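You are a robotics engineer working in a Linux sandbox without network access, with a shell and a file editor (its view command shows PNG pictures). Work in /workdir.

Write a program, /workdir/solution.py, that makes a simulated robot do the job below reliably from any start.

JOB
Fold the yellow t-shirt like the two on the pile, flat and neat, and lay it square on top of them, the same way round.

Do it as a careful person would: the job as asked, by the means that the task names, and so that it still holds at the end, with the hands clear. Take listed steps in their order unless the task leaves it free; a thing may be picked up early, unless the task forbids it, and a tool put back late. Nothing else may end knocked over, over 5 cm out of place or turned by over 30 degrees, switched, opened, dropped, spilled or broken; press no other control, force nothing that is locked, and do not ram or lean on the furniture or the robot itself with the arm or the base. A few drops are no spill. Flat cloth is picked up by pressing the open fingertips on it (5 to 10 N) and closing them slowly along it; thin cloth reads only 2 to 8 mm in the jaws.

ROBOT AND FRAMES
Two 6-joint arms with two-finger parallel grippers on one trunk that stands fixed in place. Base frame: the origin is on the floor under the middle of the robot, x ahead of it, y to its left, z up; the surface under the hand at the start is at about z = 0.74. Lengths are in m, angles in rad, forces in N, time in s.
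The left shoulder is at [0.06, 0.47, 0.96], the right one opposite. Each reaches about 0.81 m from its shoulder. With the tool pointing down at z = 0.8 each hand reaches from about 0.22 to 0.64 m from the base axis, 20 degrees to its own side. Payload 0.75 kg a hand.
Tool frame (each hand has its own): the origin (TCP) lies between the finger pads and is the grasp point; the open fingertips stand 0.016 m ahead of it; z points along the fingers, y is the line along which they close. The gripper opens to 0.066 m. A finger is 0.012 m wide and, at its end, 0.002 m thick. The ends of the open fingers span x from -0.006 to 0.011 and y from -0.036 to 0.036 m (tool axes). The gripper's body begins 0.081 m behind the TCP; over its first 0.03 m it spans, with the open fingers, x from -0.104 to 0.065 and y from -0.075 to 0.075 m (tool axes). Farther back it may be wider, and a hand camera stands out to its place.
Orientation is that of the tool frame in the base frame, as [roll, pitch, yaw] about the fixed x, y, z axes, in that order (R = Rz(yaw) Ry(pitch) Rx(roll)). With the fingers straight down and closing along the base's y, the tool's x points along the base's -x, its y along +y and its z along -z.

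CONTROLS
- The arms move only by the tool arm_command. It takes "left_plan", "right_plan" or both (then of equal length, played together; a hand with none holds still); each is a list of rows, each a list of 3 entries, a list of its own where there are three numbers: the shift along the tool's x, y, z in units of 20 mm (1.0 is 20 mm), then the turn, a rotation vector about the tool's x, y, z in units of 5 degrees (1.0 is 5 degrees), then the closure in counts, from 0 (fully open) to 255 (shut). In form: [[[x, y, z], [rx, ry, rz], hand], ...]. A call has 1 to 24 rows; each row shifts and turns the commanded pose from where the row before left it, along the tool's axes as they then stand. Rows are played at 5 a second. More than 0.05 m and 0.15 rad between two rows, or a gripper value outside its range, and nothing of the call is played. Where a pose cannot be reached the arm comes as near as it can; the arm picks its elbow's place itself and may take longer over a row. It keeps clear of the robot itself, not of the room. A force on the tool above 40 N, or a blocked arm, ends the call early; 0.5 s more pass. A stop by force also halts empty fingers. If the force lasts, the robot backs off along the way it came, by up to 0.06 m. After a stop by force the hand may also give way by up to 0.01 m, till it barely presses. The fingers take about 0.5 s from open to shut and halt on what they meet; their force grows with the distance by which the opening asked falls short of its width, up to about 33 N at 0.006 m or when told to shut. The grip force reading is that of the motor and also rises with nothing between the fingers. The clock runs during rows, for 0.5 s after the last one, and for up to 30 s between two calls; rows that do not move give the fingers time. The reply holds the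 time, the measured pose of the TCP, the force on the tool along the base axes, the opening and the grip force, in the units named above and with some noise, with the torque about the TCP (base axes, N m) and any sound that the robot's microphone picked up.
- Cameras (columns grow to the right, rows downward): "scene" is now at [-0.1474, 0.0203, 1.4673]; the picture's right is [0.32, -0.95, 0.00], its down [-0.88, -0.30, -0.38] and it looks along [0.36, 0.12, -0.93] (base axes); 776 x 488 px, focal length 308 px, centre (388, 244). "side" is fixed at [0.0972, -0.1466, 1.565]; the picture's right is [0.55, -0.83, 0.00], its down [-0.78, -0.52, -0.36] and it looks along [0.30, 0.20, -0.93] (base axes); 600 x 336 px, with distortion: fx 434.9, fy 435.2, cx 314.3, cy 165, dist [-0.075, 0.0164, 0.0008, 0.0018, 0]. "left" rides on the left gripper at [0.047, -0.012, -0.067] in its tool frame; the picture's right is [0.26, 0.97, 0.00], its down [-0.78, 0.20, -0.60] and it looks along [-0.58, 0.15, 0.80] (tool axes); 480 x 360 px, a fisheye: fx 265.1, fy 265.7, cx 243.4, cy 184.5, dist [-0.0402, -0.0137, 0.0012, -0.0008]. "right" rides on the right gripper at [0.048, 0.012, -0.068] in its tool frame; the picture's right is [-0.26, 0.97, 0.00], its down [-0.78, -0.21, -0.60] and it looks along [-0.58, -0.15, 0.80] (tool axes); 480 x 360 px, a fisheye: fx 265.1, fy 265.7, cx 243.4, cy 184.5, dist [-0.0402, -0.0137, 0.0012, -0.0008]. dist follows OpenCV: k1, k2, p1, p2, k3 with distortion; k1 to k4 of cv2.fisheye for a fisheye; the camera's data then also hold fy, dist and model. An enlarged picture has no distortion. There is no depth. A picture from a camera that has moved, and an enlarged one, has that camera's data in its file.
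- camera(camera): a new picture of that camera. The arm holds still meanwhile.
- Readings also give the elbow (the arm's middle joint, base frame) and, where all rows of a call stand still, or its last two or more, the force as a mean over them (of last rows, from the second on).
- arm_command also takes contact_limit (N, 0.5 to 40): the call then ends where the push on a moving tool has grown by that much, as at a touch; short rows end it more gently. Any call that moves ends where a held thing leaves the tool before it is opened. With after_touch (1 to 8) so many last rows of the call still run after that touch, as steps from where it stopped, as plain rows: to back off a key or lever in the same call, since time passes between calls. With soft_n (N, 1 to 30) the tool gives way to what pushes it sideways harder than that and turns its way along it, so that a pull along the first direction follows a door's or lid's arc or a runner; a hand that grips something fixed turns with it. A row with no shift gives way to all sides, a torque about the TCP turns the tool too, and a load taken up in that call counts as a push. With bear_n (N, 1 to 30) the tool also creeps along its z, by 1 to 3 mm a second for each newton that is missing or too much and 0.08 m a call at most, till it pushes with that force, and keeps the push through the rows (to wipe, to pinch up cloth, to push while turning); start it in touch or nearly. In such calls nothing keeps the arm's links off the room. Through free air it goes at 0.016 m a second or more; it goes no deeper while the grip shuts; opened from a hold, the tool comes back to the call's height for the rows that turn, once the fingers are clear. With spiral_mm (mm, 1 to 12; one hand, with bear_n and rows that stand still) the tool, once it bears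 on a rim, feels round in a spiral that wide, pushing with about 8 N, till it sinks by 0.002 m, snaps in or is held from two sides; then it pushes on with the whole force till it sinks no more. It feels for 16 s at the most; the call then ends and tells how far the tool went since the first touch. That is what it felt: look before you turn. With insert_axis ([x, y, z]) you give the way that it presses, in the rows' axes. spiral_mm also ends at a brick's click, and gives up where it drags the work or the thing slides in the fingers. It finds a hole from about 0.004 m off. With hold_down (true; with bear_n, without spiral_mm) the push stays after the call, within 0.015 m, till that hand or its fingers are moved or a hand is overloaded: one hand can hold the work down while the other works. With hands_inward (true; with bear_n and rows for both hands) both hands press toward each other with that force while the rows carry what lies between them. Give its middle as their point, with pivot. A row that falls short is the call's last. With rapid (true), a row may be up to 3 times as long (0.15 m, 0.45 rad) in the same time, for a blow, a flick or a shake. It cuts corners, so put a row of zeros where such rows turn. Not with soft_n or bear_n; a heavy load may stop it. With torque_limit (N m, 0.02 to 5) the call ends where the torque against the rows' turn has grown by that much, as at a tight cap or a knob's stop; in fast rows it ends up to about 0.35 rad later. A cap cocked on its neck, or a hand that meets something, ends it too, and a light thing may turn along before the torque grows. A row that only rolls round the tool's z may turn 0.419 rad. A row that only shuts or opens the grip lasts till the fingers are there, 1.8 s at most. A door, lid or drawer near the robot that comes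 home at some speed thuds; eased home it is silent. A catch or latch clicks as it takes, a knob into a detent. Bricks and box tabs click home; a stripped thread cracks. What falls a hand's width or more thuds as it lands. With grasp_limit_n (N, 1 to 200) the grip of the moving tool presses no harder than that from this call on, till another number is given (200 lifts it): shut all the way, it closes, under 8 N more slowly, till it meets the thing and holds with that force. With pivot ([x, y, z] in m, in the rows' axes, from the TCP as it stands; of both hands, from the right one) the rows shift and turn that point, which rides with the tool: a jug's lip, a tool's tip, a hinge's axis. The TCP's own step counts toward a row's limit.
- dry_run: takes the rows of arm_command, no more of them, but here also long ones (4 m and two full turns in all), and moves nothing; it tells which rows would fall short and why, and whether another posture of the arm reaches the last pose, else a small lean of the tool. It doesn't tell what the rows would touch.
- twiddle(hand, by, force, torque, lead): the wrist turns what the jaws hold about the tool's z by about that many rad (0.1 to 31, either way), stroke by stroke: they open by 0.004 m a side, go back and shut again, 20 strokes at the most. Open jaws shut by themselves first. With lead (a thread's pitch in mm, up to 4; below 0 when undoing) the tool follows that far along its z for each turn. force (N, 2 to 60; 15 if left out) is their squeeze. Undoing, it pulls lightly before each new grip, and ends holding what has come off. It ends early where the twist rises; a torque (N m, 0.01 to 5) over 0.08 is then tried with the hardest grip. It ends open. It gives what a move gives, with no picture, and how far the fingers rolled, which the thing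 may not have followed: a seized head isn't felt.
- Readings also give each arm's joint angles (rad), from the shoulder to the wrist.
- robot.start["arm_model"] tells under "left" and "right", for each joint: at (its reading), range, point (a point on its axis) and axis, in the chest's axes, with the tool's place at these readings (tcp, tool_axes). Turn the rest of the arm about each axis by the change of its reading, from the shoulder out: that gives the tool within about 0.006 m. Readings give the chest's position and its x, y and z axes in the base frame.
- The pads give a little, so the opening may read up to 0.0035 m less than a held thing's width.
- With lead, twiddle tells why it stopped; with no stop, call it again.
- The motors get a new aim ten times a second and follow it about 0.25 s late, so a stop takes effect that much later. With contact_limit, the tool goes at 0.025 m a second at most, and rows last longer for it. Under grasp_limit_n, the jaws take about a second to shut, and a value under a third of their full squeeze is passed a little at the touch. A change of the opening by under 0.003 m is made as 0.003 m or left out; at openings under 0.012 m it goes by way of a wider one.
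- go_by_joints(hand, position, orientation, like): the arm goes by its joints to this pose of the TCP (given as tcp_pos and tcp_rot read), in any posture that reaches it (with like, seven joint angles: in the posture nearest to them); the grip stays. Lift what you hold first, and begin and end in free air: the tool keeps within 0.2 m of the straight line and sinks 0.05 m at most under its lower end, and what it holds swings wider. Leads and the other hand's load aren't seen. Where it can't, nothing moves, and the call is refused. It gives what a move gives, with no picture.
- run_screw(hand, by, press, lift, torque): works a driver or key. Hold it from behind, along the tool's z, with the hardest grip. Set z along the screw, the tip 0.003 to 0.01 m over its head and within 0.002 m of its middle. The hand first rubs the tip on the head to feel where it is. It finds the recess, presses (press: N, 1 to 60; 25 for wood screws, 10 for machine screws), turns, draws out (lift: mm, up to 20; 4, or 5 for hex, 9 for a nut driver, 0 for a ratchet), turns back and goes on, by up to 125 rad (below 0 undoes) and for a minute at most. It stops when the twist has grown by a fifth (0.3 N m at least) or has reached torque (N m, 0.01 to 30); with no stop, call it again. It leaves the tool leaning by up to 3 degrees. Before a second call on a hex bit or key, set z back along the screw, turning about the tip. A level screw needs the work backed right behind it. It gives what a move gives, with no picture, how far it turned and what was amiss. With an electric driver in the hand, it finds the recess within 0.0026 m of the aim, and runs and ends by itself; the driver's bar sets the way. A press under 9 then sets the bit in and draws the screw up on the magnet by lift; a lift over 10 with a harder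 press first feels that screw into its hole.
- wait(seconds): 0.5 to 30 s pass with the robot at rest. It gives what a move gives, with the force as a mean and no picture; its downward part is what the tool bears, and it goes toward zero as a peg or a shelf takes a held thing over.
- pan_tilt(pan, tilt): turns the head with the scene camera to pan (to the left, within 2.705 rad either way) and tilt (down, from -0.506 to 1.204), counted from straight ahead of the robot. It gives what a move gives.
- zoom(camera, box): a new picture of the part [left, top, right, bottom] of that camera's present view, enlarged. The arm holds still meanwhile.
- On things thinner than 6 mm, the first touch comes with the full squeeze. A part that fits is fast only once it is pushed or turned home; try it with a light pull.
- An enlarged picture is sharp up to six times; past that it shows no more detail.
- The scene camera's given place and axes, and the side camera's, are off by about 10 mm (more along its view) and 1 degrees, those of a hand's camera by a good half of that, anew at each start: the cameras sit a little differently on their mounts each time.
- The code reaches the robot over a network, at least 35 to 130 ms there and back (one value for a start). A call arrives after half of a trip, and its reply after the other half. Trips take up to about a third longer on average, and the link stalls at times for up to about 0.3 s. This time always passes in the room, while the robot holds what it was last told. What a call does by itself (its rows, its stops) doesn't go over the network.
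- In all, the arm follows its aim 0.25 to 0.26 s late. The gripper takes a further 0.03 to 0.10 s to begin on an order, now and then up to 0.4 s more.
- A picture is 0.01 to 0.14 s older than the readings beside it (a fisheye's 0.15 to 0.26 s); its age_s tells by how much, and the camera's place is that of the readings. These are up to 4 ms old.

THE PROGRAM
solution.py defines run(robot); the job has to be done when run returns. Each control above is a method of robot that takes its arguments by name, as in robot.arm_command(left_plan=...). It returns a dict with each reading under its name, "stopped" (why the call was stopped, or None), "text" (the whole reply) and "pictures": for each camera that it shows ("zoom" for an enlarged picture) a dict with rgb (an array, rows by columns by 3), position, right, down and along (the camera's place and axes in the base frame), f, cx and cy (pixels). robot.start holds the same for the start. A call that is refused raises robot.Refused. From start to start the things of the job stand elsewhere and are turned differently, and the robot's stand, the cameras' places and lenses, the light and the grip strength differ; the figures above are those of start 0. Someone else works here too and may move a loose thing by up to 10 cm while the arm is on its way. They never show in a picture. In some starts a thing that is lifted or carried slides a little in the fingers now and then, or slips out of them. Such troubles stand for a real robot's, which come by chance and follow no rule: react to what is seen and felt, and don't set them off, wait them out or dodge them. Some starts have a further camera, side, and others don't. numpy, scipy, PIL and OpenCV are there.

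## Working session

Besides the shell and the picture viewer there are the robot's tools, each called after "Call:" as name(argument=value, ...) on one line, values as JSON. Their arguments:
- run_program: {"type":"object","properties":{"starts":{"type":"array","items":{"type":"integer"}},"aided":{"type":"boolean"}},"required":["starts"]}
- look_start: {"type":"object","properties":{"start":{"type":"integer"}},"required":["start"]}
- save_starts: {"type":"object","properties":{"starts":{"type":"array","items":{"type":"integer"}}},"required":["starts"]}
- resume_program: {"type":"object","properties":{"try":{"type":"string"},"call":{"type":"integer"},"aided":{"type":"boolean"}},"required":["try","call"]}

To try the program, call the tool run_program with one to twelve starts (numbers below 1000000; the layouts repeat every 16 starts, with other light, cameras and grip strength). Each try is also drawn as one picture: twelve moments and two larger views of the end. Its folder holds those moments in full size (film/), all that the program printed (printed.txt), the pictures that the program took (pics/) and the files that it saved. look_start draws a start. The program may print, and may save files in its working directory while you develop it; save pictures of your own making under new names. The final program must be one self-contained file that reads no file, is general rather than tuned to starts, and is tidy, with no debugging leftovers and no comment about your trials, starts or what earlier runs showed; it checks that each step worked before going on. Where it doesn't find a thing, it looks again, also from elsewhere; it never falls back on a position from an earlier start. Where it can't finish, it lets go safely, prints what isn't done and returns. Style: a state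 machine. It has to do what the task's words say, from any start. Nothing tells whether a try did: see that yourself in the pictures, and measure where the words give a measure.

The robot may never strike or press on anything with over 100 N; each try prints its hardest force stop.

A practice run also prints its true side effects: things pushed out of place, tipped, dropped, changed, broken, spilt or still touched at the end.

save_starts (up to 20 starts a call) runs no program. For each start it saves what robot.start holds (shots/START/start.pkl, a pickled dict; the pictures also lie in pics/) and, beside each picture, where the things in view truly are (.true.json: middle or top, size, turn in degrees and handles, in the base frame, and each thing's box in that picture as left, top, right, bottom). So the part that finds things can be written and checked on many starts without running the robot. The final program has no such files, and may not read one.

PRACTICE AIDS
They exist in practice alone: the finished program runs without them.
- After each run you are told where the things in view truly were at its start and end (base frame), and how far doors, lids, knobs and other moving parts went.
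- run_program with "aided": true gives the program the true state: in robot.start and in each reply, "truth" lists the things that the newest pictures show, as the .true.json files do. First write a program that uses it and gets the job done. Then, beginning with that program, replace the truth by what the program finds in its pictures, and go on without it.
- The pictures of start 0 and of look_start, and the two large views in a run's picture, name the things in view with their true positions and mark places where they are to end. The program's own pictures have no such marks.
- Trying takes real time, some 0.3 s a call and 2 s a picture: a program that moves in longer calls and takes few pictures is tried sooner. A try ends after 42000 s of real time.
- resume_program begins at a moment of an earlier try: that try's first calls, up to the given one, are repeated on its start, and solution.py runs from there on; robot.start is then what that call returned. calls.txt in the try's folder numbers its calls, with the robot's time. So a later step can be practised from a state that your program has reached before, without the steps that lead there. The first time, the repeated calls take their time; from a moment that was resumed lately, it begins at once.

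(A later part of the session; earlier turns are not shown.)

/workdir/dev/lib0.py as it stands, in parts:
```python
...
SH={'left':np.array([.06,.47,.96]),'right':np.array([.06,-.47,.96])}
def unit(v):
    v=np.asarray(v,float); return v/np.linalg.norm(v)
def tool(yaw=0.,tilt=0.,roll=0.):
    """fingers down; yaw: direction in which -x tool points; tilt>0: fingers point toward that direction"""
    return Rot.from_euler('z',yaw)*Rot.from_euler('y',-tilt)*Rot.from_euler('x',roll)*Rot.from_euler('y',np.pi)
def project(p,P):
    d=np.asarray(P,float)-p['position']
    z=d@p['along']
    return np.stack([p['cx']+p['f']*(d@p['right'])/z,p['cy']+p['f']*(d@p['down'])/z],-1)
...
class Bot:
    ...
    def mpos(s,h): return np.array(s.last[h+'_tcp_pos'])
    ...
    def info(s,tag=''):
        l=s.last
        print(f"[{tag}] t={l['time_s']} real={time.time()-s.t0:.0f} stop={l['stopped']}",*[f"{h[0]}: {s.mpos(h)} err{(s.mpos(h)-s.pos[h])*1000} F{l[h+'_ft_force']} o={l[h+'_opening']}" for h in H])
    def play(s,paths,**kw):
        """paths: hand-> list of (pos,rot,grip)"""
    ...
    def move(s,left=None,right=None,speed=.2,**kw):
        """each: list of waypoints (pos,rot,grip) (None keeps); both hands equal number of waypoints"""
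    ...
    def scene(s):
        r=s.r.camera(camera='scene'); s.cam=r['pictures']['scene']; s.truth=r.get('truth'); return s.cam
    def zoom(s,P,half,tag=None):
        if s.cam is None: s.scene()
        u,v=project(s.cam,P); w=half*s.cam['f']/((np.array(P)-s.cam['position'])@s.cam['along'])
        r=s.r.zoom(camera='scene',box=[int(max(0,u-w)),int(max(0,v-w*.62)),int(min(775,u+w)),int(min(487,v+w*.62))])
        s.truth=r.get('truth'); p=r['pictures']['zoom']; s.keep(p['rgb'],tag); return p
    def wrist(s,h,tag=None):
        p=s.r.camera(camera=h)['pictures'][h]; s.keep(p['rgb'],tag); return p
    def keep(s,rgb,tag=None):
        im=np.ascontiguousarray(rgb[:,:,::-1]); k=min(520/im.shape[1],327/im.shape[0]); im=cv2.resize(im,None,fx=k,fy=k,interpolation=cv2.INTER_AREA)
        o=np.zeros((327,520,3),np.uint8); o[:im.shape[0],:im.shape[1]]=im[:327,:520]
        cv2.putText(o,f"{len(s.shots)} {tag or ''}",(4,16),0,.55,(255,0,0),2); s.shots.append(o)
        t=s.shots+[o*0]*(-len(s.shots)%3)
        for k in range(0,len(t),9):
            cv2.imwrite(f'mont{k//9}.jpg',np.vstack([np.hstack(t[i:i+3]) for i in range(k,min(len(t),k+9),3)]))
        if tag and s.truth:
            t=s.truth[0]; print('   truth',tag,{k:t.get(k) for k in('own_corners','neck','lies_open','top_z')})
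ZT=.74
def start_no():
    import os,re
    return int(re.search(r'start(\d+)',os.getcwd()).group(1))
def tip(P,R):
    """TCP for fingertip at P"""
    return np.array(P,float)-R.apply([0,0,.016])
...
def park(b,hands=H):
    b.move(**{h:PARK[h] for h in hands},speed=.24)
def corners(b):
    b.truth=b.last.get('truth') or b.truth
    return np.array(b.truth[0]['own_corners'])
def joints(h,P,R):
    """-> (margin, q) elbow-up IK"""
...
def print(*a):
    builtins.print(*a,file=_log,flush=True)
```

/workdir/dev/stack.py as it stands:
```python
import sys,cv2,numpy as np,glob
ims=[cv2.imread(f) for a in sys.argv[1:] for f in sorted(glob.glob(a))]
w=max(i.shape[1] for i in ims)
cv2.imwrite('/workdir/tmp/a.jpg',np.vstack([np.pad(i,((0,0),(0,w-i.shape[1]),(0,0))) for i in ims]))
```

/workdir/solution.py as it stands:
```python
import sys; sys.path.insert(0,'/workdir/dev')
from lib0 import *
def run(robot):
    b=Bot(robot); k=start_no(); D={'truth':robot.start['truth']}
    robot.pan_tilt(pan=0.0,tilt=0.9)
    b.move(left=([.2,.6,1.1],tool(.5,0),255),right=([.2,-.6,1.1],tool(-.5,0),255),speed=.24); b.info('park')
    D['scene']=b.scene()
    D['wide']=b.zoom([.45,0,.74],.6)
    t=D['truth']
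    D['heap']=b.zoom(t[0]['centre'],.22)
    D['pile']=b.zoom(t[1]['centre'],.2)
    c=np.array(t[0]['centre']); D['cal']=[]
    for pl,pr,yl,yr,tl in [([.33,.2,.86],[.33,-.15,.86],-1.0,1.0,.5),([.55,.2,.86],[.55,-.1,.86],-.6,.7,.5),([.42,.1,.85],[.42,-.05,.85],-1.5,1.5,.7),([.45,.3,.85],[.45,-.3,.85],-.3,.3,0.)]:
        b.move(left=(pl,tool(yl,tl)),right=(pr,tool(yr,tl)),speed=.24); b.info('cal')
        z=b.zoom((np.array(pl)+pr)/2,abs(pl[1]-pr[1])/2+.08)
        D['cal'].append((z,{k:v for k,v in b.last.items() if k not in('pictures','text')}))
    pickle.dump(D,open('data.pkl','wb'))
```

```bash
cd /workdir; ls -lt --time-style=full-iso runs/005*/solution.py runs/005*/data.pkl | cut -c30-; cat runs/005_start7/log.txt
```

```text
821 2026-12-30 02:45:47.795294702 +0000 runs/005_start3/data.pkl
821 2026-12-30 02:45:44.783294838 +0000 runs/005_start15/data.pkl
821 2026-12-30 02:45:44.187294864 +0000 runs/005_start11/data.pkl
821 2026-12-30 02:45:44.091294869 +0000 runs/005_start1/data.pkl
821 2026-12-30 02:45:41.423294989 +0000 runs/005_start2/data.pkl
821 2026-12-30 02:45:41.395294990 +0000 runs/005_start13/data.pkl
821 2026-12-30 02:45:16.251296119 +0000 runs/005_start14/data.pkl
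821 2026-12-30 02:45:15.479296154 +0000 runs/005_start7/data.pkl
821 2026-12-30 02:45:15.147296169 +0000 runs/005_start8/data.pkl
821 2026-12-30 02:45:14.723296188 +0000 runs/005_start10/data.pkl
821 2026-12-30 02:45:14.620522674 +0000 runs/005_start5/data.pkl
821 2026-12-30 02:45:13.075296262 +0000 runs/005_start0/data.pkl
967 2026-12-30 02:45:05.795082098 +0000 runs/005_start1/solution.py
967 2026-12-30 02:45:05.673653732 +0000 runs/005_start3/solution.py
967 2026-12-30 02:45:04.804640335 +0000 runs/005_start11/solution.py
967 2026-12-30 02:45:03.436730705 +0000 runs/005_start15/solution.py
967 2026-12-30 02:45:03.062609986 +0000 runs/005_start2/solution.py
967 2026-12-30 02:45:01.784370786 +0000 runs/005_start13/solution.py
967 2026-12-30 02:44:35.866726819 +0000 runs/005_start5/solution.py
967 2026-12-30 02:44:35.767387148 +0000 runs/005_start10/solution.py
967 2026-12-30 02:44:35.693629067 +0000 runs/005_start14/solution.py
967 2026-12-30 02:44:35.610445540 +0000 runs/005_start7/solution.py
967 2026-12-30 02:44:35.531265857 +0000 runs/005_start8/solution.py
967 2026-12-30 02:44:35.061598453 +0000 runs/005_start0/solution.py
[park] t=4.4 real=9 stop=None l: [0.199 0.602 1.094] err[-1.5  1.8 -6.2] F[-3.7, -3.4, -5.1] o=0.0 r: [ 0.198 -0.6    1.095] err[-2.2  0.4 -5.3] F[-3.9, 3.2, -6.2] o=0.0
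[cal] t=7.6 real=19 stop=None l: [0.329 0.202 0.861] err[-0.9  2.   1.1] F[-4.5, 4.3, 1.9] o=0.0 r: [ 0.329 -0.155  0.86 ] err[-0.7 -5.   0.3] F[-5.5, -5.2, 1.9] o=0.0
[cal] t=9.3 real=24 stop=None l: [0.55  0.199 0.862] err[ 0.1 -1.4  2.4] F[-9.4, 4.7, 1.0] o=0.0 r: [ 0.55  -0.104  0.858] err[-0.3 -3.6 -1.7] F[-12.0, -8.7, 0.8] o=0.0
[cal] t=11.4 real=30 stop=None l: [0.423 0.099 0.853] err[ 2.6 -1.2  2.5] F[3.6, -3.2, 0.0] o=0.0 r: [ 0.423 -0.052  0.838] err[  3.3  -2.2 -12.5] F[9.2, 8.4, -5.6] o=0.0
[cal] t=14.1 real=36 stop=None l: [0.447 0.296 0.851] err[-2.8 -3.8  1.4] F[-9.3, 4.4, 1.3] o=0.0 r: [ 0.449 -0.3    0.848] err[-1.   0.1 -2. ] F[-8.2, -2.4, -1.1] o=0.0
```

```bash
cd /workdir/tmp; cat > top.py <<'E'
import sys; sys.path.insert(0,'/workdir/dev')
from lib0 import *
import glob
ims=[]
for s in [0,1,2,3,5,7,8,10,11,13,14,15]:
    D=pickle.load(open(f'/workdir/runs/005_start{s}/data.pkl','rb'))
    p=D['wide']; r=.003
    X,Y=np.meshgrid(np.arange(1.0,.1,-r),np.arange(.6,-.66,-r),indexing='ij')
    uv=project(p,np.stack([X,Y,X*0+.74],-1)).astype(np.float32)
    im=cv2.remap(p['rgb'][:,:,::-1].copy(),uv[...,0],uv[...,1],cv2.INTER_LINEAR)
    f=lambda x,y:(int((.6-y)/r),int((1-x)/r))
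    for h in H:
        for R in (.6,.71): cv2.circle(im,f(*SH[h][:2]),int(R/r),(0,0,255) if h=='left' else (0,160,0),1)
    for x in (.2,.4,.6,.8):
        for y in (-.4,-.2,0,.2,.4): cv2.circle(im,f(x,y),2,(0,0,0),-1)
    for c in D['truth'][0]['own_corners']: cv2.circle(im,f(*c[:2]),2,(255,0,255),-1)
    cv2.putText(im,str(s),(5,25),0,.8,(255,255,255),2)
    ims.append(im)
cv2.imwrite('a.jpg',np.vstack([np.hstack(ims[i:i+4]) for i in range(0,12,4)]))
E
python3 top.py; python3 ../dev/stack.py ../runs/005_start14/mont0.jpg; cp a.jpg b.jpg; python3 top.py
```

```text
(no output)
```

View /workdir/tmp/a.jpg

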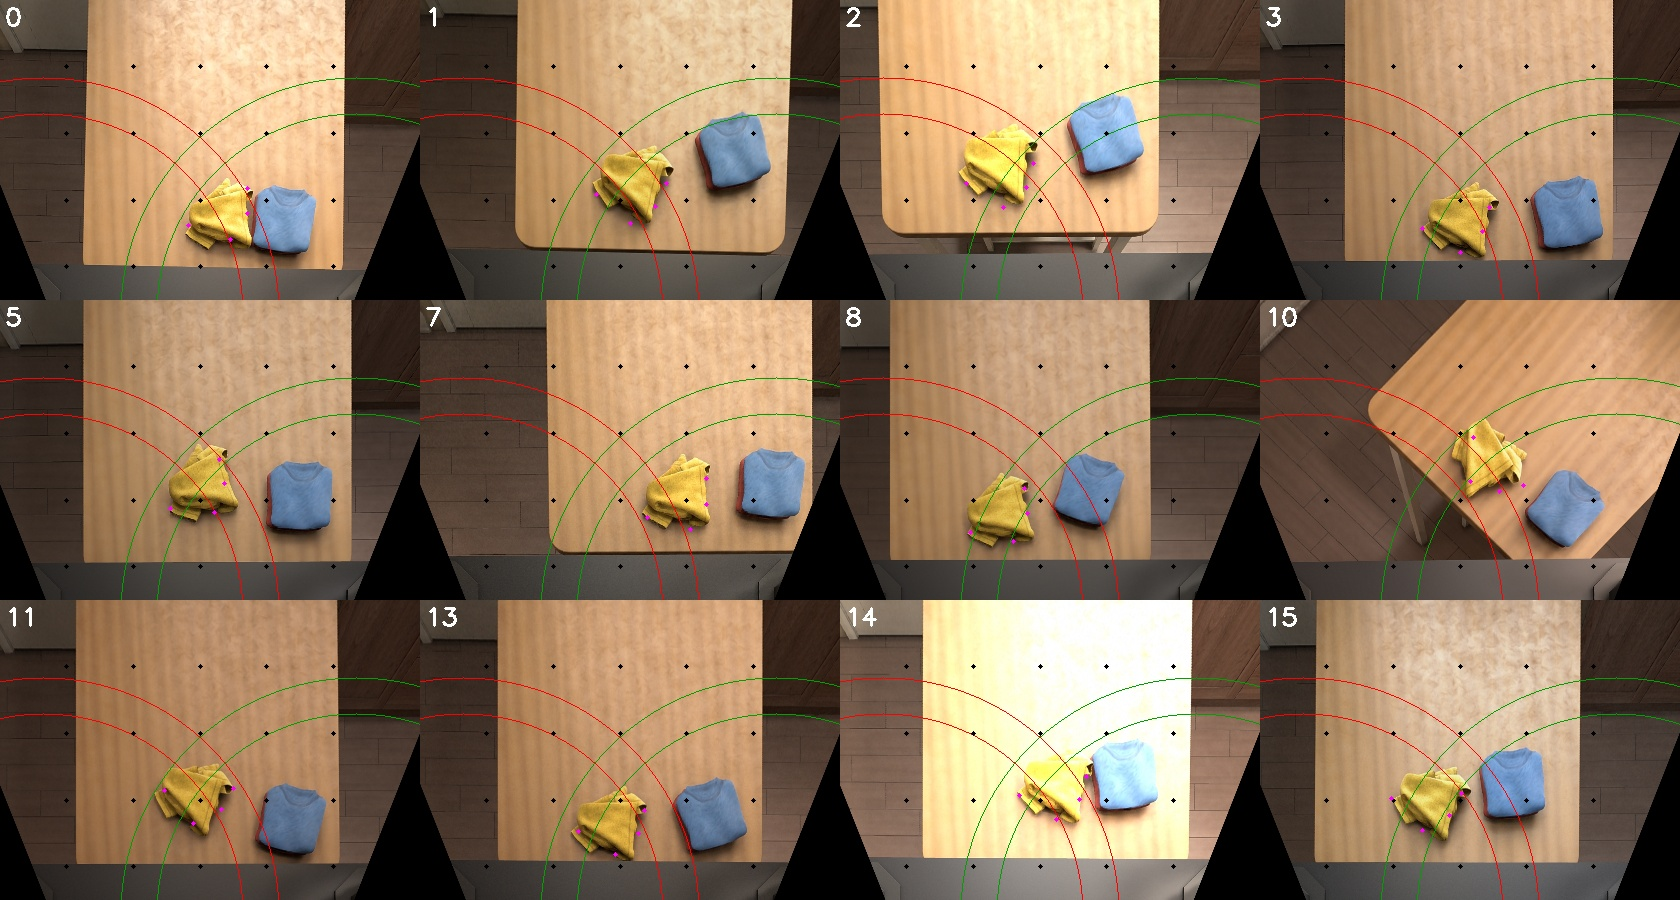

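View /workdir/tmp/b.jpg

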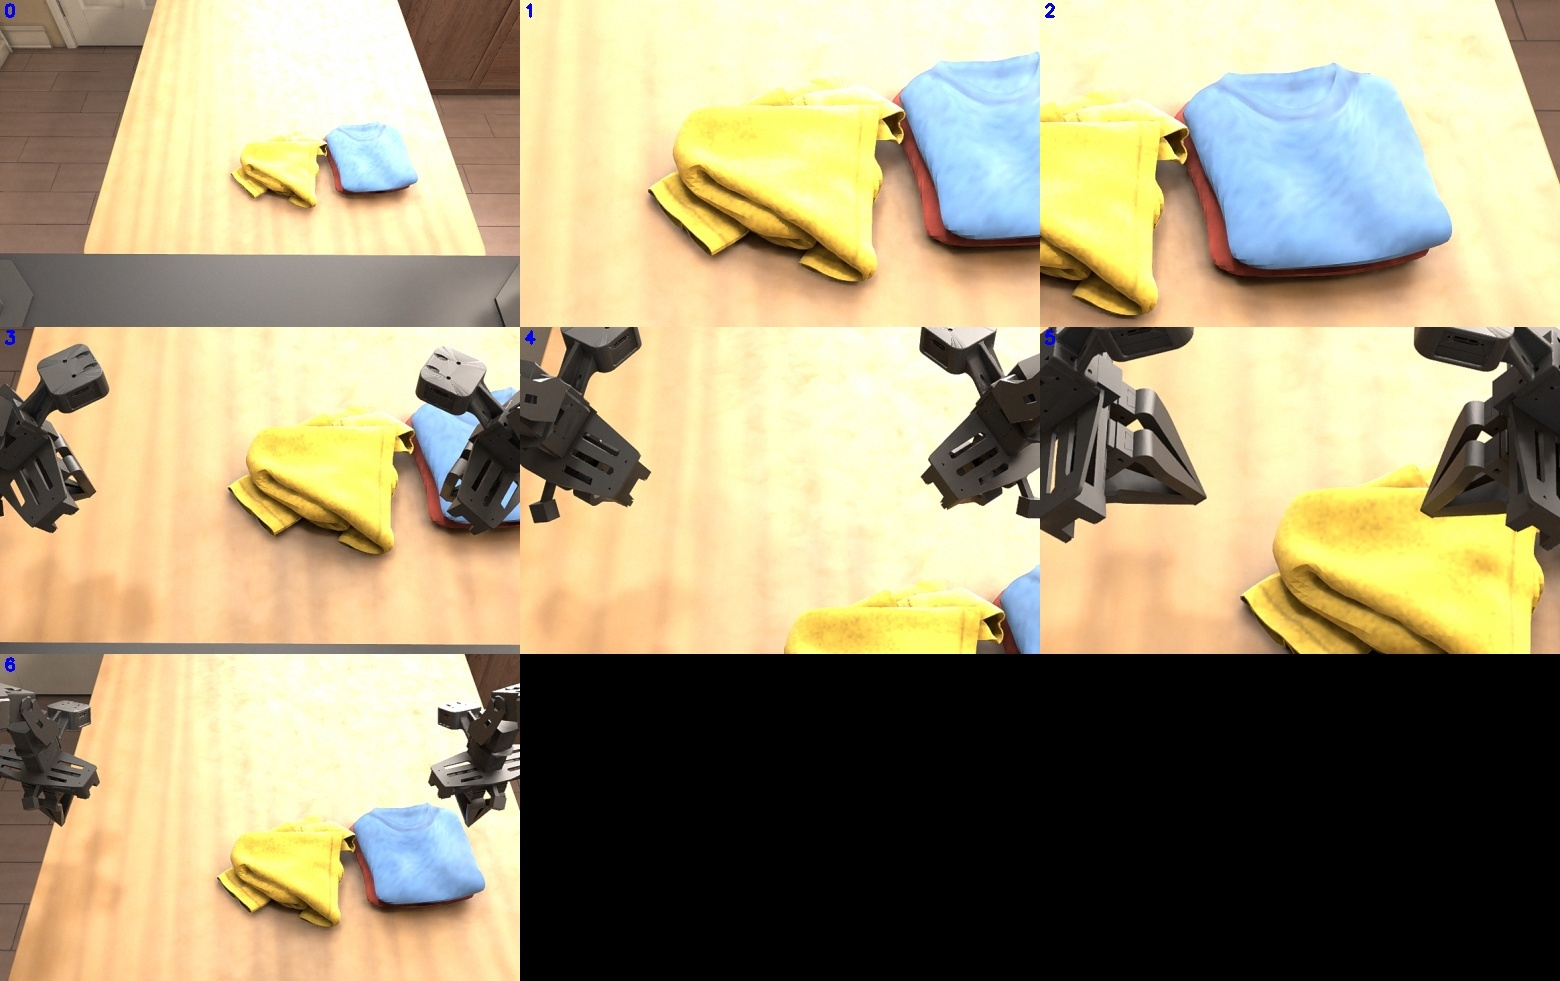

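```bash
cd /workdir; cat >> dev/lib0.py <<'E'
def azim(h,P): return np.arctan2(P[1]-SH[h][1],P[0]-SH[h][0])
def wrap(a,p=2*np.pi): return (a+p/2)%p-p/2
def pose(h,T,yaw,tilt=.3,tmax=None,m=.006):
    """TCP pose with fingertip at T; raise the tilt till reachable"""
    if tmax is None: tmax=.8 if T[2]<.8 else 1.4
    for t in np.arange(tilt,max(tilt,tmax)+1e-6,.05):
        R=tool(yaw,t); P=tip(T,R)
        if joints(h,P,R)[0]>m: return P,R
    print('UNREACH',h,T,yaw,joints(h,P,R)[0]); return P,R
def yaw_for(h,T,close):
    """yaw for closing along direction angle 'close'"""
    a=azim(h,T); return a+wrap(close+np.pi/2-a,np.pi)
def pinch(b,G,opening=.04,press=.007,tilt=.3,n=4,tag=None,up=.09):
    """G: hand->(xy,yaw)"""
    g0=int(255*(1-opening/.066))
    R={h:pose(h,np.r_[p[:2],ZT-press],y,tilt)[1] for h,(p,y) in G.items()}
    b.move(**{h:[(tip([*p[:2],ZT+up],R[h]),R[h],g0),(tip([*p[:2],ZT+.025],R[h]),)] for h,(p,_) in G.items()},speed=.24)
    off={h:np.r_[(b.mpos(h)-b.pos[h])[:2],0]*.7 for h in G}
    b.move(**{h:(tip([*p[:2],ZT-press],R[h])-off[h],) for h,(p,_) in G.items()},speed=.09)
    b.info('pressed')
    if tag:
        for h in G: b.wrist(h,tag)
    b.play({h:[(b.pos[h]+[0,0,.0006*(i+1)]+R[h].apply([.0012*(i%2),0,0]),b.rot[h],g0+(255-g0)*min(1,(i+1)/n)) for i in range(n+1)] for h in G})
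    b.info('closed')
    return R
def release(b,hands,up=.1,g=120,shift=None):
    P={}
    for h in hands:
        d=np.zeros(3) if shift is None else np.array(shift[h])
        P[h]=[(b.pos[h]+d*(i+1)/3+[0,0,.0015*(i+1)],b.rot[h],g) for i in range(3)]+[(b.pos[h]+d+[0,0,up*f],b.rot[h],g) for f in (.2,.55,1)]
    b.play(P)
PARK={'left':([.22,.52,1.0],tool(-.3,0.)),'right':([.22,-.52,1.0],tool(.3,0.))}
def topview(b,c,tag=None,half=.3):
    r=b.r.zoom(camera='scene',box=topbox(b,c,half)); p=r['pictures']['zoom']; b.truth=r.get('truth'); res=half*2/520
    X,Y=np.meshgrid(c[0]+(np.arange(440)[::-1]-220)*res,c[1]+(np.arange(520)[::-1]-260)*res,indexing='ij')
    uv=project(p,np.stack([X,Y,X*0+.745],-1)).astype(np.float32)
    im=cv2.remap(p['rgb'],uv[...,0],uv[...,1],cv2.INTER_LINEAR); b.keep(im,tag); return p
def topbox(b,c,half):
    uv=project(b.cam,np.array([[c[0]+i*half*.8,c[1]+j*half,.74] for i in(-1,1) for j in(-1,1)]))
    lo,hi=uv.min(0),uv.max(0); return [int(max(0,lo[0])),int(max(0,lo[1])),int(min(775,hi[0])),int(min(487,hi[1]))]
def both(b,pts,sep,tilt=.5,speed=.2,yaw=1.3,**kw):
    """pts: list of midpoints for two hands sep apart along y"""
    b.move(left=[pose('left',np.array(p)+[0,sep/2,0],-yaw,tilt) for p in pts],right=[pose('right',np.array(p)-[0,sep/2,0],yaw,tilt) for p in pts],speed=speed,**kw)
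    b.info('both')
E
cat > solution.py <<'E'
import sys; sys.path.insert(0,'/workdir/dev')
from lib0 import *
def run(robot):
    b=Bot(robot); k=(start_no()-4)//16
    robot.pan_tilt(pan=0.0,tilt=0.85); b.scene()
    c=np.array(robot.start['truth'][0]['own_corners'])
    pinch(b,{'left':(c[3]+[-.012,-.005,0],-1.0),'right':(c[2]+[.005,.008,0],1.3)},tilt=.4,up=.12)
    b.move(left=(b.pos['left']+[0,0,.1],),right=(b.pos['right']+[0,0,.1],))
    yc=.085; S=.39
    both(b,[[.42,yc,1.1]],S,.7); b.zoom([.42,yc,.95],.36,'hang')
    if k in(0,1,2):
        both(b,[[.68,yc,1.03],[.6,yc,.99],[.37,yc,.775],[.33,yc,.76]],S)
    else:
        both(b,[[.2,yc,1.04],[.27,yc,.99],[.47,yc,.83],[.55,yc,.8],[.54,yc,.76]],S)
    release(b,H); park(b); topview(b,[.43,yc],'laid')
    c=corners(b); neck=np.array(b.truth[0]['neck']); hem=c[:2][np.argsort(-c[:2,1])]
    hm=hem.mean(0); u=unit(hem[0]-hem[1]); v=np.array([u[1],-u[0],0])
    if k==0:  # pull the flap over
        pinch(b,{'left':(neck+u*.085-v*.015,-1.4),'right':(neck-u*.085-v*.015,1.4)},tilt=.65)
        both(b,[[neck[0]-.06,neck[1],.82],[hm[0]-.34,neck[1],.78],[hm[0]-.37,neck[1],.755]],.18,.7,yaw=1.4,speed=.15)
    if k in(1,2):
        pinch(b,{'left':(hem[0]-u*.015-v*.005,-1.2),'right':(hem[1]+u*.015-v*.005,1.2)},tilt=.4)
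        both(b,[[.5,yc,.9],[.3,yc,1.16]],.26,.7); b.zoom([.3,yc,.95],.36,'hang2')
        if k==1: both(b,[[.2,yc,1.13],[.27,yc,1.08],[.58,yc,.78],[.61,yc,.755]],.26)
        else: both(b,[[.68,yc,1.14],[.6,yc,1.08],[.28,yc,.78],[.25,yc,.755]],.26)
    if k==3:
        pinch(b,{'left':(hem[0]-u*.015+v*.005,-1.4),'right':(hem[1]+u*.015+v*.005,1.4)},tilt=.4)
        both(b,[[.35,yc,.9],[.4,yc,1.16]],.26,.7); b.zoom([.4,yc,.95],.36,'hang2')
        both(b,[[.2,yc,1.13],[.27,yc,1.08],[.58,yc,.78],[.61,yc,.755]],.26)
    if k in(4,5):
        w=.12 if k==4 else .09
        pinch(b,{'left':(neck+u*w-v*(w*.25-.005),-1.2),'right':(neck-u*w-v*(w*.25-.005),1.2)},tilt=.6)
        both(b,[[.5,yc,.9],[.45,yc,1.14]],2*w,.8); b.zoom([.45,yc,.95],.36,'hang2')
        both(b,[[.66,yc,1.12],[.6,yc,1.07],[.3,yc,.78],[.26,yc,.755]],2*w,.7)
    release(b,H); park(b); topview(b,[.43,yc],'laid2')
    b.info('end')
E
```

```text
(no output)
```

Call:
run_program(starts=[4,20,36,52,68,84], aided=true)

```text
start 4: the program ran to its end; ended at 39 s after 19 calls; force stops 0; side effects: none; picture: runs/006_start4/film.png
truly, at the start (base frame, m): yellow t-shirt middle [0.391, -0.001, 0.763], its own corners (two of the hem, then the upper outer ends) [[0.3, -0.007, 0.742], [0.36, -0.076, 0.755], [0.432, -0.097, 0.752], [0.372, 0.105, 0.741]], the middle of its top edge [0.491, -0.052, 0.755], 24% lying open; folded blue t-shirt middle [0.399, -0.245, 0.77], turned -92.0 degrees; folded red t-shirt middle [0.404, -0.24, 0.75], turned -95.0 degrees
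truly, at the end (base frame, m): yellow t-shirt middle [0.316, 0.081, 0.751], its own corners (two of the hem, then the upper outer ends) [[0.43, 0.227, 0.75], [0.413, -0.063, 0.75], [0.312, -0.124, 0.744], [0.322, 0.283, 0.75]], the middle of its top edge [0.227, 0.073, 0.742], 53% lying open; folded blue t-shirt middle [0.399, -0.245, 0.77], turned -92.0 degrees; folded red t-shirt middle [0.404, -0.24, 0.75], turned -95.0 degrees

start 20: the program ran to its end; ended at 40 s after 21 calls; force stops 0; side effects: none; picture: runs/006_start20/film.png
truly, at the start (base frame, m): yellow t-shirt middle [0.391, -0.001, 0.763], its own corners (two of the hem, then the upper outer ends) [[0.3, -0.007, 0.742], [0.36, -0.076, 0.755], [0.432, -0.097, 0.752], [0.372, 0.105, 0.741]], the middle of its top edge [0.491, -0.052, 0.755], 24% lying open; folded blue t-shirt middle [0.399, -0.245, 0.77], turned -92.0 degrees; folded red t-shirt middle [0.404, -0.24, 0.75], turned -95.0 degrees
truly, at the end (base frame, m): yellow t-shirt middle [0.426, 0.081, 0.745], its own corners (two of the hem, then the upper outer ends) [[0.617, 0.226, 0.744], [0.623, -0.062, 0.742], [0.364, -0.088, 0.742], [0.356, 0.257, 0.743]], the middle of its top edge [0.248, 0.078, 0.742], 94% lying open; folded blue t-shirt middle [0.399, -0.245, 0.77], turned -92.0 degrees; folded red t-shirt middle [0.404, -0.24, 0.75], turned -95.0 degrees

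start 36: the program ran to its end; ended at 40 s after 22 calls; force stops 0; side effects: none; picture: runs/006_start36/film.png
truly, at the start (base frame, m): yellow t-shirt middle [0.391, -0.001, 0.763], its own corners (two of the hem, then the upper outer ends) [[0.3, -0.007, 0.742], [0.36, -0.076, 0.755], [0.432, -0.097, 0.752], [0.372, 0.105, 0.741]], the middle of its top edge [0.491, -0.052, 0.755], 24% lying open; folded blue t-shirt middle [0.399, -0.245, 0.77], turned -92.0 degrees; folded red t-shirt middle [0.404, -0.24, 0.75], turned -95.0 degrees
truly, at the end (base frame, m): yellow t-shirt middle [0.575, 0.071, 0.758], its own corners (two of the hem, then the upper outer ends) [[0.547, 0.085, 0.776], [0.461, 0.002, 0.746], [0.603, -0.077, 0.756], [0.623, 0.193, 0.748]], the middle of its top edge [0.602, 0.072, 0.742], 31% lying open; folded blue t-shirt middle [0.399, -0.245, 0.77], turned -92.0 degrees; folded red t-shirt middle [0.404, -0.24, 0.75], turned -95.0 degrees

start 52: the program ran to its end; ended at 41 s after 21 calls; force stops 0; side effects: none; picture: runs/006_start52/film.png
truly, at the start (base frame, m): yellow t-shirt middle [0.391, -0.001, 0.763], its own corners (two of the hem, then the upper outer ends) [[0.3, -0.007, 0.742], [0.36, -0.076, 0.755], [0.432, -0.097, 0.752], [0.372, 0.105, 0.741]], the middle of its top edge [0.491, -0.052, 0.755], 24% lying open; folded blue t-shirt middle [0.399, -0.245, 0.77], turned -92.0 degrees; folded red t-shirt middle [0.404, -0.24, 0.75], turned -95.0 degrees
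truly, at the end (base frame, m): yellow t-shirt middle [0.445, 0.081, 0.745], its own corners (two of the hem, then the upper outer ends) [[0.634, 0.217, 0.767], [0.639, -0.057, 0.75], [0.341, -0.127, 0.752], [0.37, 0.252, 0.745]], the middle of its top edge [0.264, 0.084, 0.742], 90% lying open; folded blue t-shirt middle [0.399, -0.245, 0.77], turned -92.0 degrees; folded red t-shirt middle [0.404, -0.24, 0.75], turned -95.0 degrees

start 68: the program ran to its end; ended at 35 s after 21 calls; force stops 0; side effects: none; picture: runs/006_start68/film.png
truly, at the start (base frame, m): yellow t-shirt middle [0.391, -0.001, 0.763], its own corners (two of the hem, then the upper outer ends) [[0.3, -0.007, 0.742], [0.36, -0.076, 0.755], [0.432, -0.097, 0.752], [0.372, 0.105, 0.741]], the middle of its top edge [0.491, -0.052, 0.755], 24% lying open; folded blue t-shirt middle [0.399, -0.245, 0.77], turned -92.0 degrees; folded red t-shirt middle [0.404, -0.24, 0.75], turned -95.0 degrees
truly, at the end (base frame, m): yellow t-shirt middle [0.64, 0.049, 0.758], its own corners (two of the hem, then the upper outer ends) [[0.603, 0.173, 0.742], [0.602, -0.077, 0.743], [0.613, -0.117, 0.749], [0.661, 0.24, 0.752]], the middle of its top edge [0.653, 0.048, 0.783], 33% lying open; folded blue t-shirt middle [0.399, -0.245, 0.77], turned -92.0 degrees; folded red t-shirt middle [0.404, -0.24, 0.75], turned -95.0 degrees

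start 84: the program ran to its end; ended at 37 s after 21 calls; force stops 0; side effects: none; picture: runs/006_start84/film.png
truly, at the start (base frame, m): yellow t-shirt middle [0.391, -0.001, 0.763], its own corners (two of the hem, then the upper outer ends) [[0.3, -0.007, 0.742], [0.36, -0.076, 0.755], [0.432, -0.097, 0.752], [0.372, 0.105, 0.741]], the middle of its top edge [0.491, -0.052, 0.755], 24% lying open; folded blue t-shirt middle [0.399, -0.245, 0.77], turned -92.0 degrees; folded red t-shirt middle [0.404, -0.24, 0.75], turned -95.0 degrees
truly, at the end (base frame, m): yellow t-shirt middle [0.606, 0.09, 0.761], its own corners (two of the hem, then the upper outer ends) [[0.552, 0.211, 0.742], [0.548, -0.022, 0.747], [0.576, -0.069, 0.753], [0.621, 0.255, 0.746]], the middle of its top edge [0.625, 0.092, 0.776], 31% lying open; folded blue t-shirt middle [0.399, -0.245, 0.77], turned -92.0 degrees; folded red t-shirt middle [0.404, -0.24, 0.75], turned -95.0 degrees
```

```bash
cd /workdir; cut -c1-230 runs/006_start4/log.txt; grep -h -E "UNREACH|STOP" runs/006*/log.txt; python3 - <<'E'
import cv2,numpy as np
rows=[]
for s in (4,20,36,52,68,84):
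    im=cv2.imread(f'runs/006_start{s}/mont0.jpg'); t=[im[r:r+327,c:c+520] for r in range(0,im.shape[0],327) for c in (0,520,1040)]
    t=(t+[t[0]*0])[:4]; rows.append(np.hstack([t[0],t[1][:,:390],t[2],t[3][:,:390]]))
cv2.imwrite('tmp/a.jpg',np.vstack(rows))
E
```

```text
[pressed] t=5.3 real=58 stop=None l: [0.359 0.102 0.759] err[ 3.713 -5.613 11.763] F[0.6, 0.7, 10.2] o=0.04 r: [ 0.438 -0.094  0.755] err[4.823 2.576 7.163] F[1.0, 1.5, 5.2] o=0.04
[closed] t=7.1 real=165 stop=None l: [0.357 0.1   0.76 ] err[ 1.713 -7.613  8.963] F[0.8, -1.9, 6.6] o=0.0043 r: [ 0.436 -0.092  0.755] err[2.923 4.676 4.163] F[3.7, 3.5, 4.5] o=0.0027
[both] t=10.7 real=260 stop=None l: [0.417 0.292 1.105] err[-0.143  1.768 -6.837] F[-2.7, -0.5, -4.7] o=0.0038 r: [ 0.419 -0.121  1.099] err[  1.457  -1.068 -13.337] F[1.6, 2.0, -5.2] o=0.0024
   truth hang {'own_corners': [[0.431, 0.222, 0.806], [0.436, -0.06, 0.819], [0.421, -0.119, 1.096], [0.422, 0.276, 1.091]], 'neck': [0.507, 0.079, 1.018], 'lies_open': 0.29, 'top_z': 1.112}
[both] t=16.0 real=362 stop=None l: [0.333 0.282 0.778] err[ 4.652 -5.091  3.959] F[2.3, -0.2, 2.2] o=0.0038 r: [ 0.332 -0.115  0.771] err[ 4.152  2.191 -2.641] F[5.2, 4.4, -3.1] o=0.0024
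   truth laid {'own_corners': [[0.614, 0.24, 0.742], [0.627, -0.055, 0.747], [0.35, -0.12, 0.752], [0.352, 0.276, 0.747]], 'neck': [0.464, 0.075, 0.746], 'lies_open': 0.71, 'top_z': 0.772}
[pressed] t=24.9 real=419 stop=None l: [0.448 0.164 0.76 ] err[ 2.65  -6.028 13.963] F[-7.1, 5.4, 17.7] o=0.0402 r: [ 0.456 -0.017  0.754] err[3.779 0.613 8.563] F[-7.2, -6.2, 10.6] o=0.0405
[closed] t=31.9 real=1096 stop=None l: [0.448 0.161 0.76 ] err[ 1.85  -8.728 11.163] F[-4.5, -0.6, 10.2] o=0.0038 r: [ 0.455 -0.015  0.754] err[3.279 2.913 5.763] F[-2.5, -0.8, 4.3] o=0.0035
[both] t=34.6 real=1195 stop=None l: [0.264 0.174 0.782] err[15.652 -1.458 14.763] F[2.3, -2.0, 3.7] o=0.0035 r: [ 0.263 -0.023  0.781] err[14.052  1.958 14.163] F[0.6, 1.7, 2.7] o=0.0032
   truth laid2 {'own_corners': [[0.43, 0.227, 0.75], [0.413, -0.063, 0.75], [0.312, -0.124, 0.744], [0.322, 0.283, 0.75]], 'neck': [0.227, 0.073, 0.742], 'lies_open': 0.53, 'top_z': 0.775}
[end] t=39.2 real=1265 stop=None l: [0.231 0.518 1.002] err[10.7 -2.3  2.4] F[-4.1, -2.8, -3.7] o=0.0346 r: [ 0.231 -0.519  1.006] err[10.5  0.5  6.1] F[-4.4, 2.1, -3.6] o=0.0354
UNREACH right [ 0.611 -0.046  0.733] 1.2 0.0023860191661320583
UNREACH right [ 0.61  -0.045  0.755] 1.3 0.0021441616238354927
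UNREACH right [ 0.617 -0.037  0.733] 1.2 -0.00544717048944796
UNREACH left [0.68  0.215 1.14 ] -1.3 -0.005464773432068748
UNREACH right [ 0.68  -0.045  1.14 ] 1.3 -0.042300835088156186
UNREACH right [ 0.61  -0.045  0.755] 1.3 0.0021441616238354927
UNREACH right [ 0.66  -0.035  1.12 ] 1.3 -0.021821499157038793
UNREACH right [ 0.66  -0.005  1.12 ] 1.3 -0.03354009662325297
```

View /workdir/tmp/a.jpg

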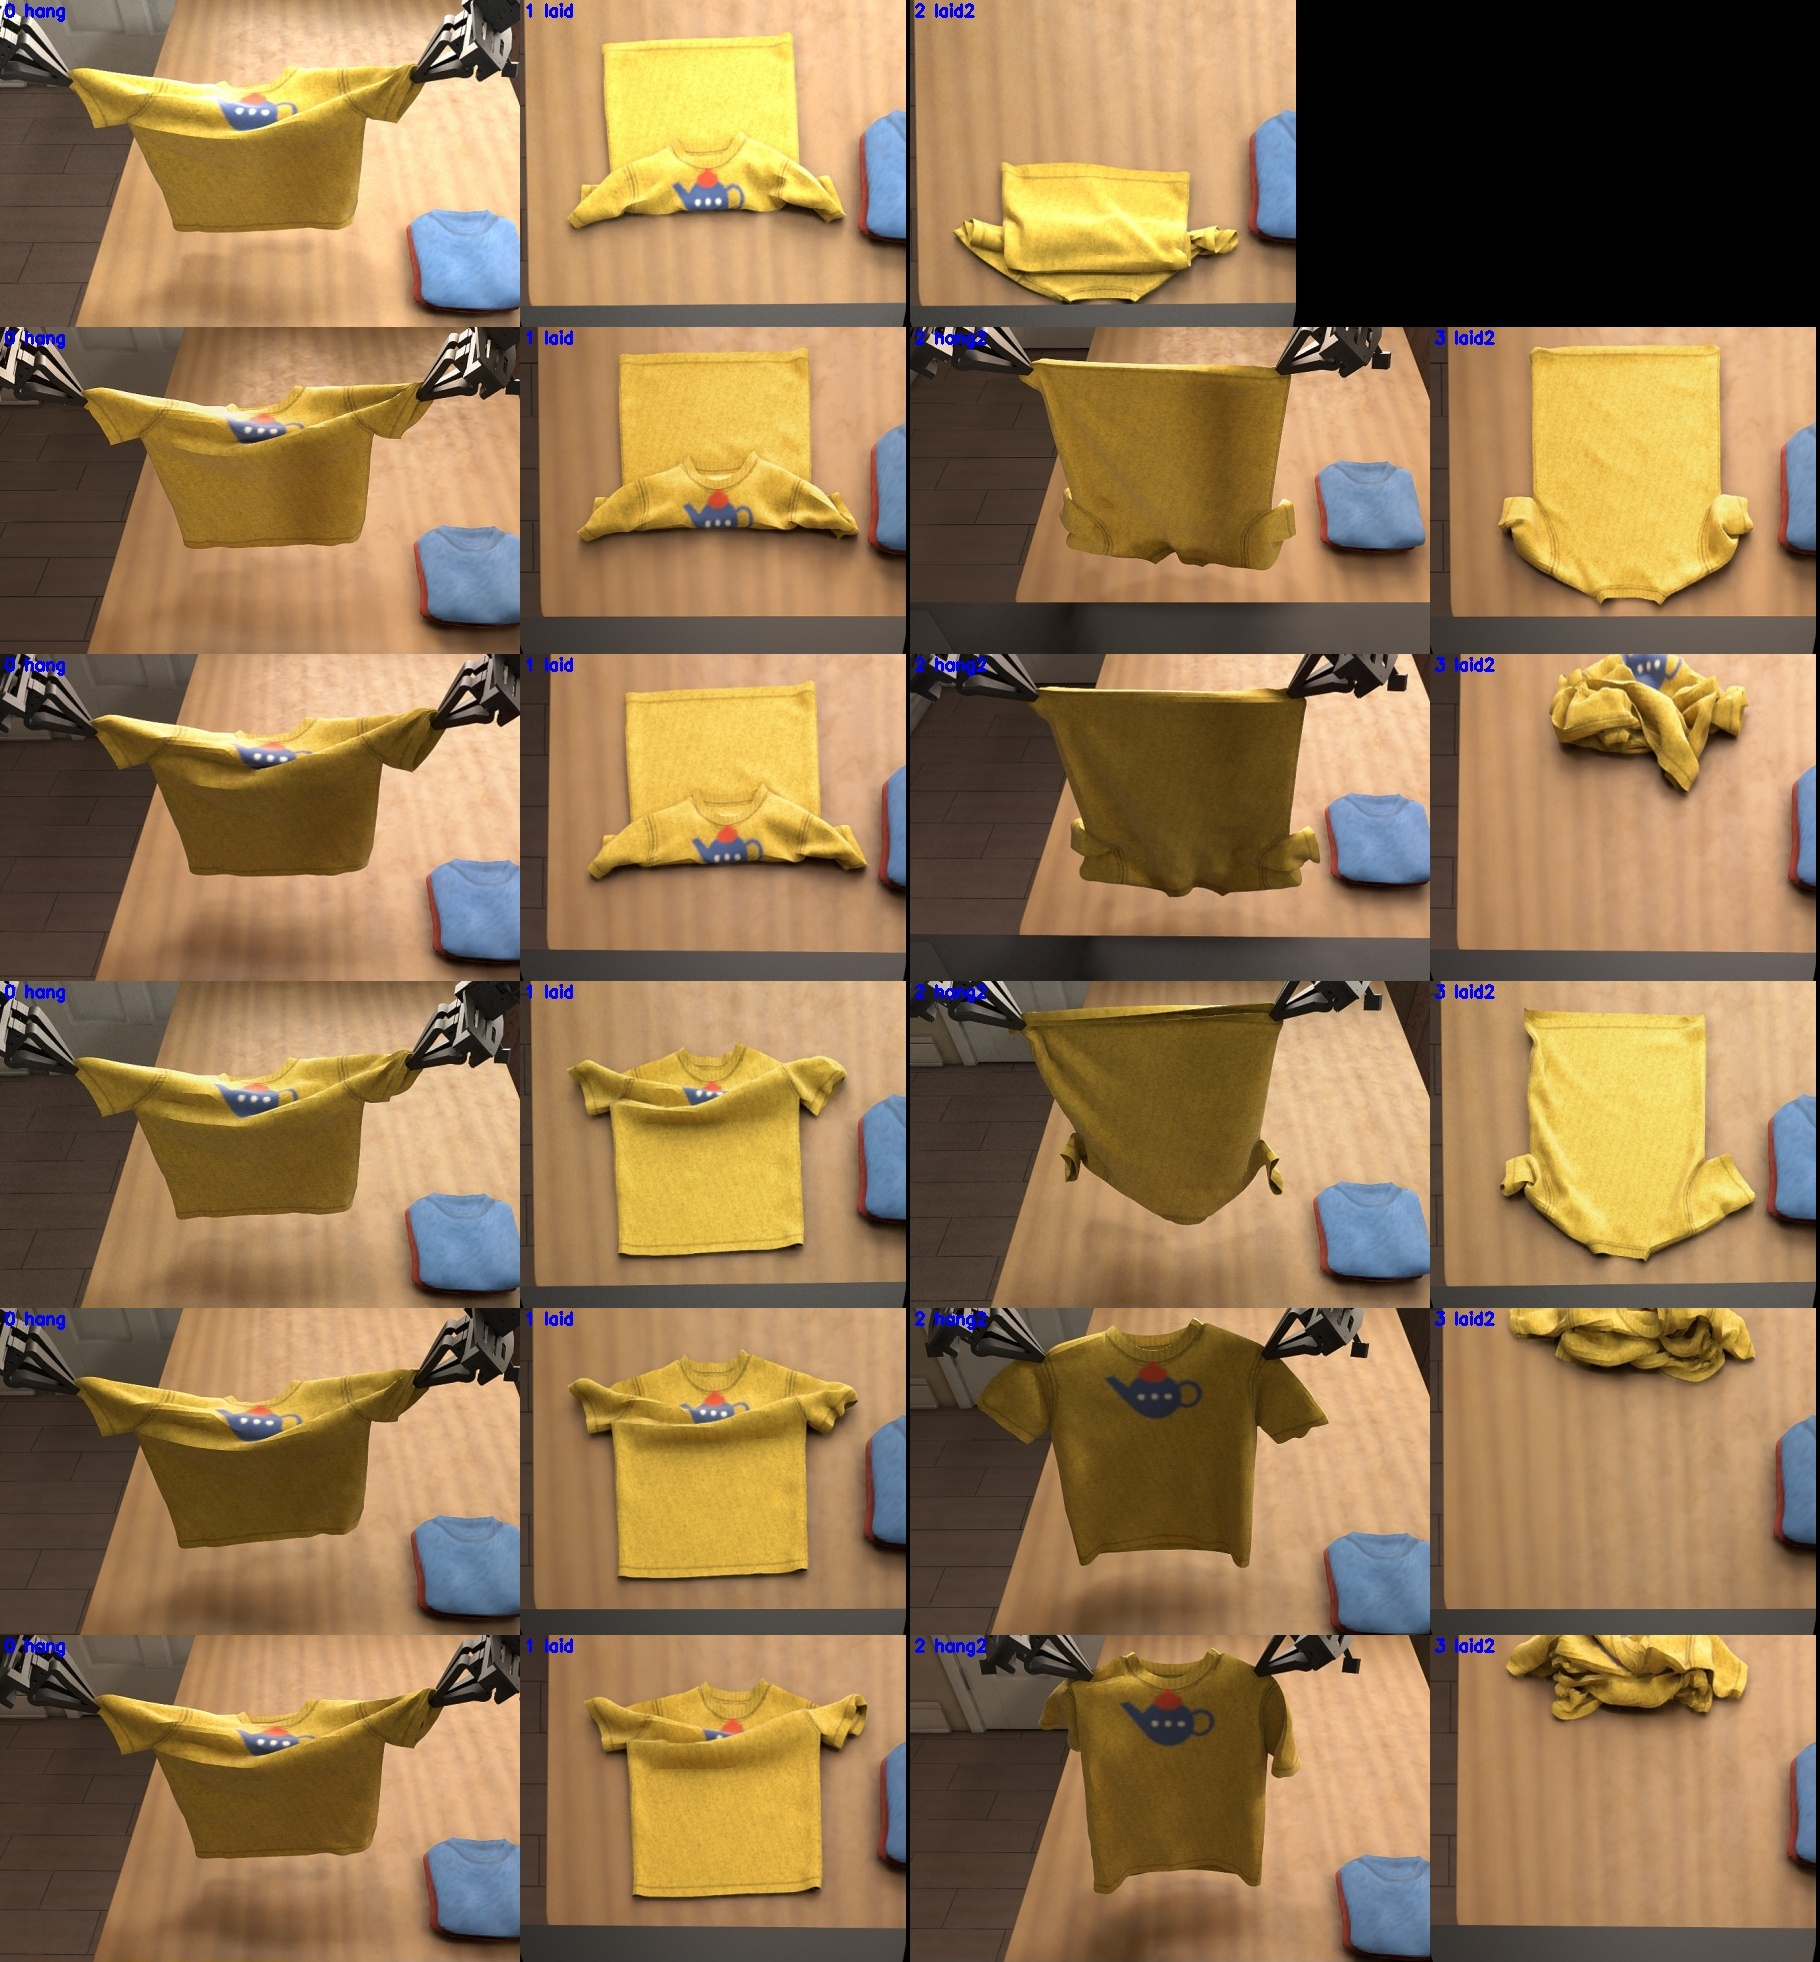

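```bash
cd /workdir; ls runs dev; for s in 20 52 68; do echo == $s; grep -E "pressed|closed|end" runs/006_start$s/log.txt | cut -c1-230; done; cat runs/006_start20/calls.txt
```

```text
dev:
__pycache__
lib0.py
stack.py

runs:
002_start4
003_start4
004_start20
004_start36
004_start4
004_start52
005_start0
005_start1
005_start10
005_start11
005_start13
005_start14
005_start15
005_start2
005_start3
005_start5
005_start7
005_start8
006_start20
006_start36
006_start4
006_start52
006_start68
006_start84
== 20
[pressed] t=5.4 real=66 stop=None l: [0.359 0.101 0.76 ] err[ 4.453 -6.523 12.263] F[0.0, -0.6, 11.1] o=0.04 r: [ 0.436 -0.093  0.755] err[1.173 4.126 7.063] F[-0.4, -1.4, 6.3] o=0.04
[closed] t=7.0 real=168 stop=None l: [0.357 0.099 0.76 ] err[ 1.953 -9.223  8.963] F[-0.3, -1.1, 6.1] o=0.0042 r: [ 0.435 -0.091  0.755] err[0.173 5.626 4.163] F[3.1, 2.8, 5.0] o=0.0028
[pressed] t=25.3 real=421 stop=None l: [0.608 0.221 0.76 ] err[ 2.036 -3.101 12.063] F[-11.1, 4.9, 13.6] o=0.0402 r: [ 0.609 -0.055  0.751] err[1.679 1.188 6.853] F[-13.1, -7.7, 8.9] o=0.0396
[closed] t=27.1 real=595 stop=None l: [0.609 0.217 0.76 ] err[ 2.836 -7.101  9.463] F[1.5, 0.7, 10.6] o=0.0032 r: [ 0.608 -0.051  0.751] err[0.479 4.988 4.353] F[-6.6, -3.3, 5.5] o=0.003
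[end] t=40.3 real=1098 stop=None l: [0.223 0.518 1.   ] err[ 3.  -1.6 -0.5] F[5.6, 1.6, 2.1] o=0.0348 r: [ 0.223 -0.518  0.997] err[ 2.9  2.2 -3. ] F[5.7, -2.1, 2.2] o=0.0348
== 52
[pressed] t=5.3 real=66 stop=None l: [0.362 0.102 0.76 ] err[ 7.533 -3.883 12.263] F[-1.1, 2.7, 13.4] o=0.0399 r: [ 0.436 -0.093  0.754] err[0.943 3.896 6.763] F[-1.1, 0.6, 5.7] o=0.0399
[closed] t=7.8 real=199 stop=None l: [0.359 0.099 0.76 ] err[ 4.733 -7.683  9.463] F[2.4, -3.8, 7.3] o=0.0038 r: [ 0.434 -0.092  0.755] err[-0.457  5.196  4.063] F[-0.9, 0.5, 3.4] o=0.0025
[pressed] t=25.5 real=419 stop=None l: [0.276 0.213 0.758] err[ 7.481 -5.467 10.163] F[-4.5, 4.6, 15.6] o=0.0401 r: [ 0.28  -0.057  0.756] err[1.192 1.384 8.063] F[-2.9, -5.2, 9.8] o=0.0405
[closed] t=27.3 real=547 stop=None l: [0.278 0.214 0.759] err[ 9.381 -4.067  7.863] F[0.5, 0.4, 6.0] o=0.004 r: [ 0.282 -0.057  0.755] err[3.292 1.884 4.763] F[0.1, -0.3, 2.6] o=0.0027
[end] t=40.7 real=1116 stop=None l: [0.223 0.52  0.999] err[ 2.9  0.4 -1.3] F[5.9, 1.9, 2.4] o=0.0347 r: [ 0.221 -0.52   0.999] err[ 0.9 -0.3 -0.8] F[5.6, -2.3, 0.9] o=0.0349
== 68
[pressed] t=5.2 real=68 stop=None l: [0.359 0.102 0.759] err[ 3.223 -4.263 11.563] F[-2.3, 4.3, 13.2] o=0.0401 r: [ 0.436 -0.093  0.755] err[3.203 3.316 7.063] F[0.5, 0.0, 4.9] o=0.0401
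[closed] t=7.0 real=164 stop=None l: [0.356 0.099 0.759] err[ 0.223 -7.463  8.663] F[-0.4, -0.5, 7.9] o=0.0041 r: [ 0.434 -0.091  0.755] err[1.603 4.816 4.163] F[4.6, 3.4, 3.3] o=0.0024
[pressed] t=25.0 real=416 stop=None l: [0.569 0.199 0.759] err[ 0.727 -4.066 12.895] F[-8.8, 3.6, 15.0] o=0.0401 r: [ 0.572 -0.05   0.753] err[-0.756  4.336  6.695] F[-12.1, -7.9, 8.2] o=0.0406
[closed] t=26.8 real=560 stop=None l: [0.569 0.196 0.76 ] err[ 1.527 -7.166 10.695] F[-10.3, 3.2, 10.3] o=0.0031 r: [ 0.572 -0.048  0.753] err[-0.556  6.136  4.195] F[-5.0, -2.7, 5.0] o=0.0026
[end] t=35.3 real=954 stop=None l: [0.624 0.419 1.176] err[ 403.6 -101.1  175.6] F[-1.6, -0.3, -0.4] o=0.0346 r: [ 0.6   -0.321  1.126] err[380.  199.3 126.3] F[19.3, -0.9, 3.5] o=0.0346
1 1.2 s pan_tilt
2 1.3 s camera
3 4.4 s arm_command
4 5.4 s arm_command
5 7.0 s arm_command
6 8.2 s arm_command
7 10.7 s arm_command
8 10.8 s zoom
9 16.0 s arm_command
10 17.8 s arm_command
11 20.4 s arm_command
12 20.6 s zoom
13 24.2 s arm_command
14 25.3 s arm_command
15 27.1 s arm_command
16 30.5 s arm_command
17 30.6 s zoom
18 35.3 s arm_command
19 37.1 s arm_command
20 40.3 s arm_command
21 40.4 s zoom
```

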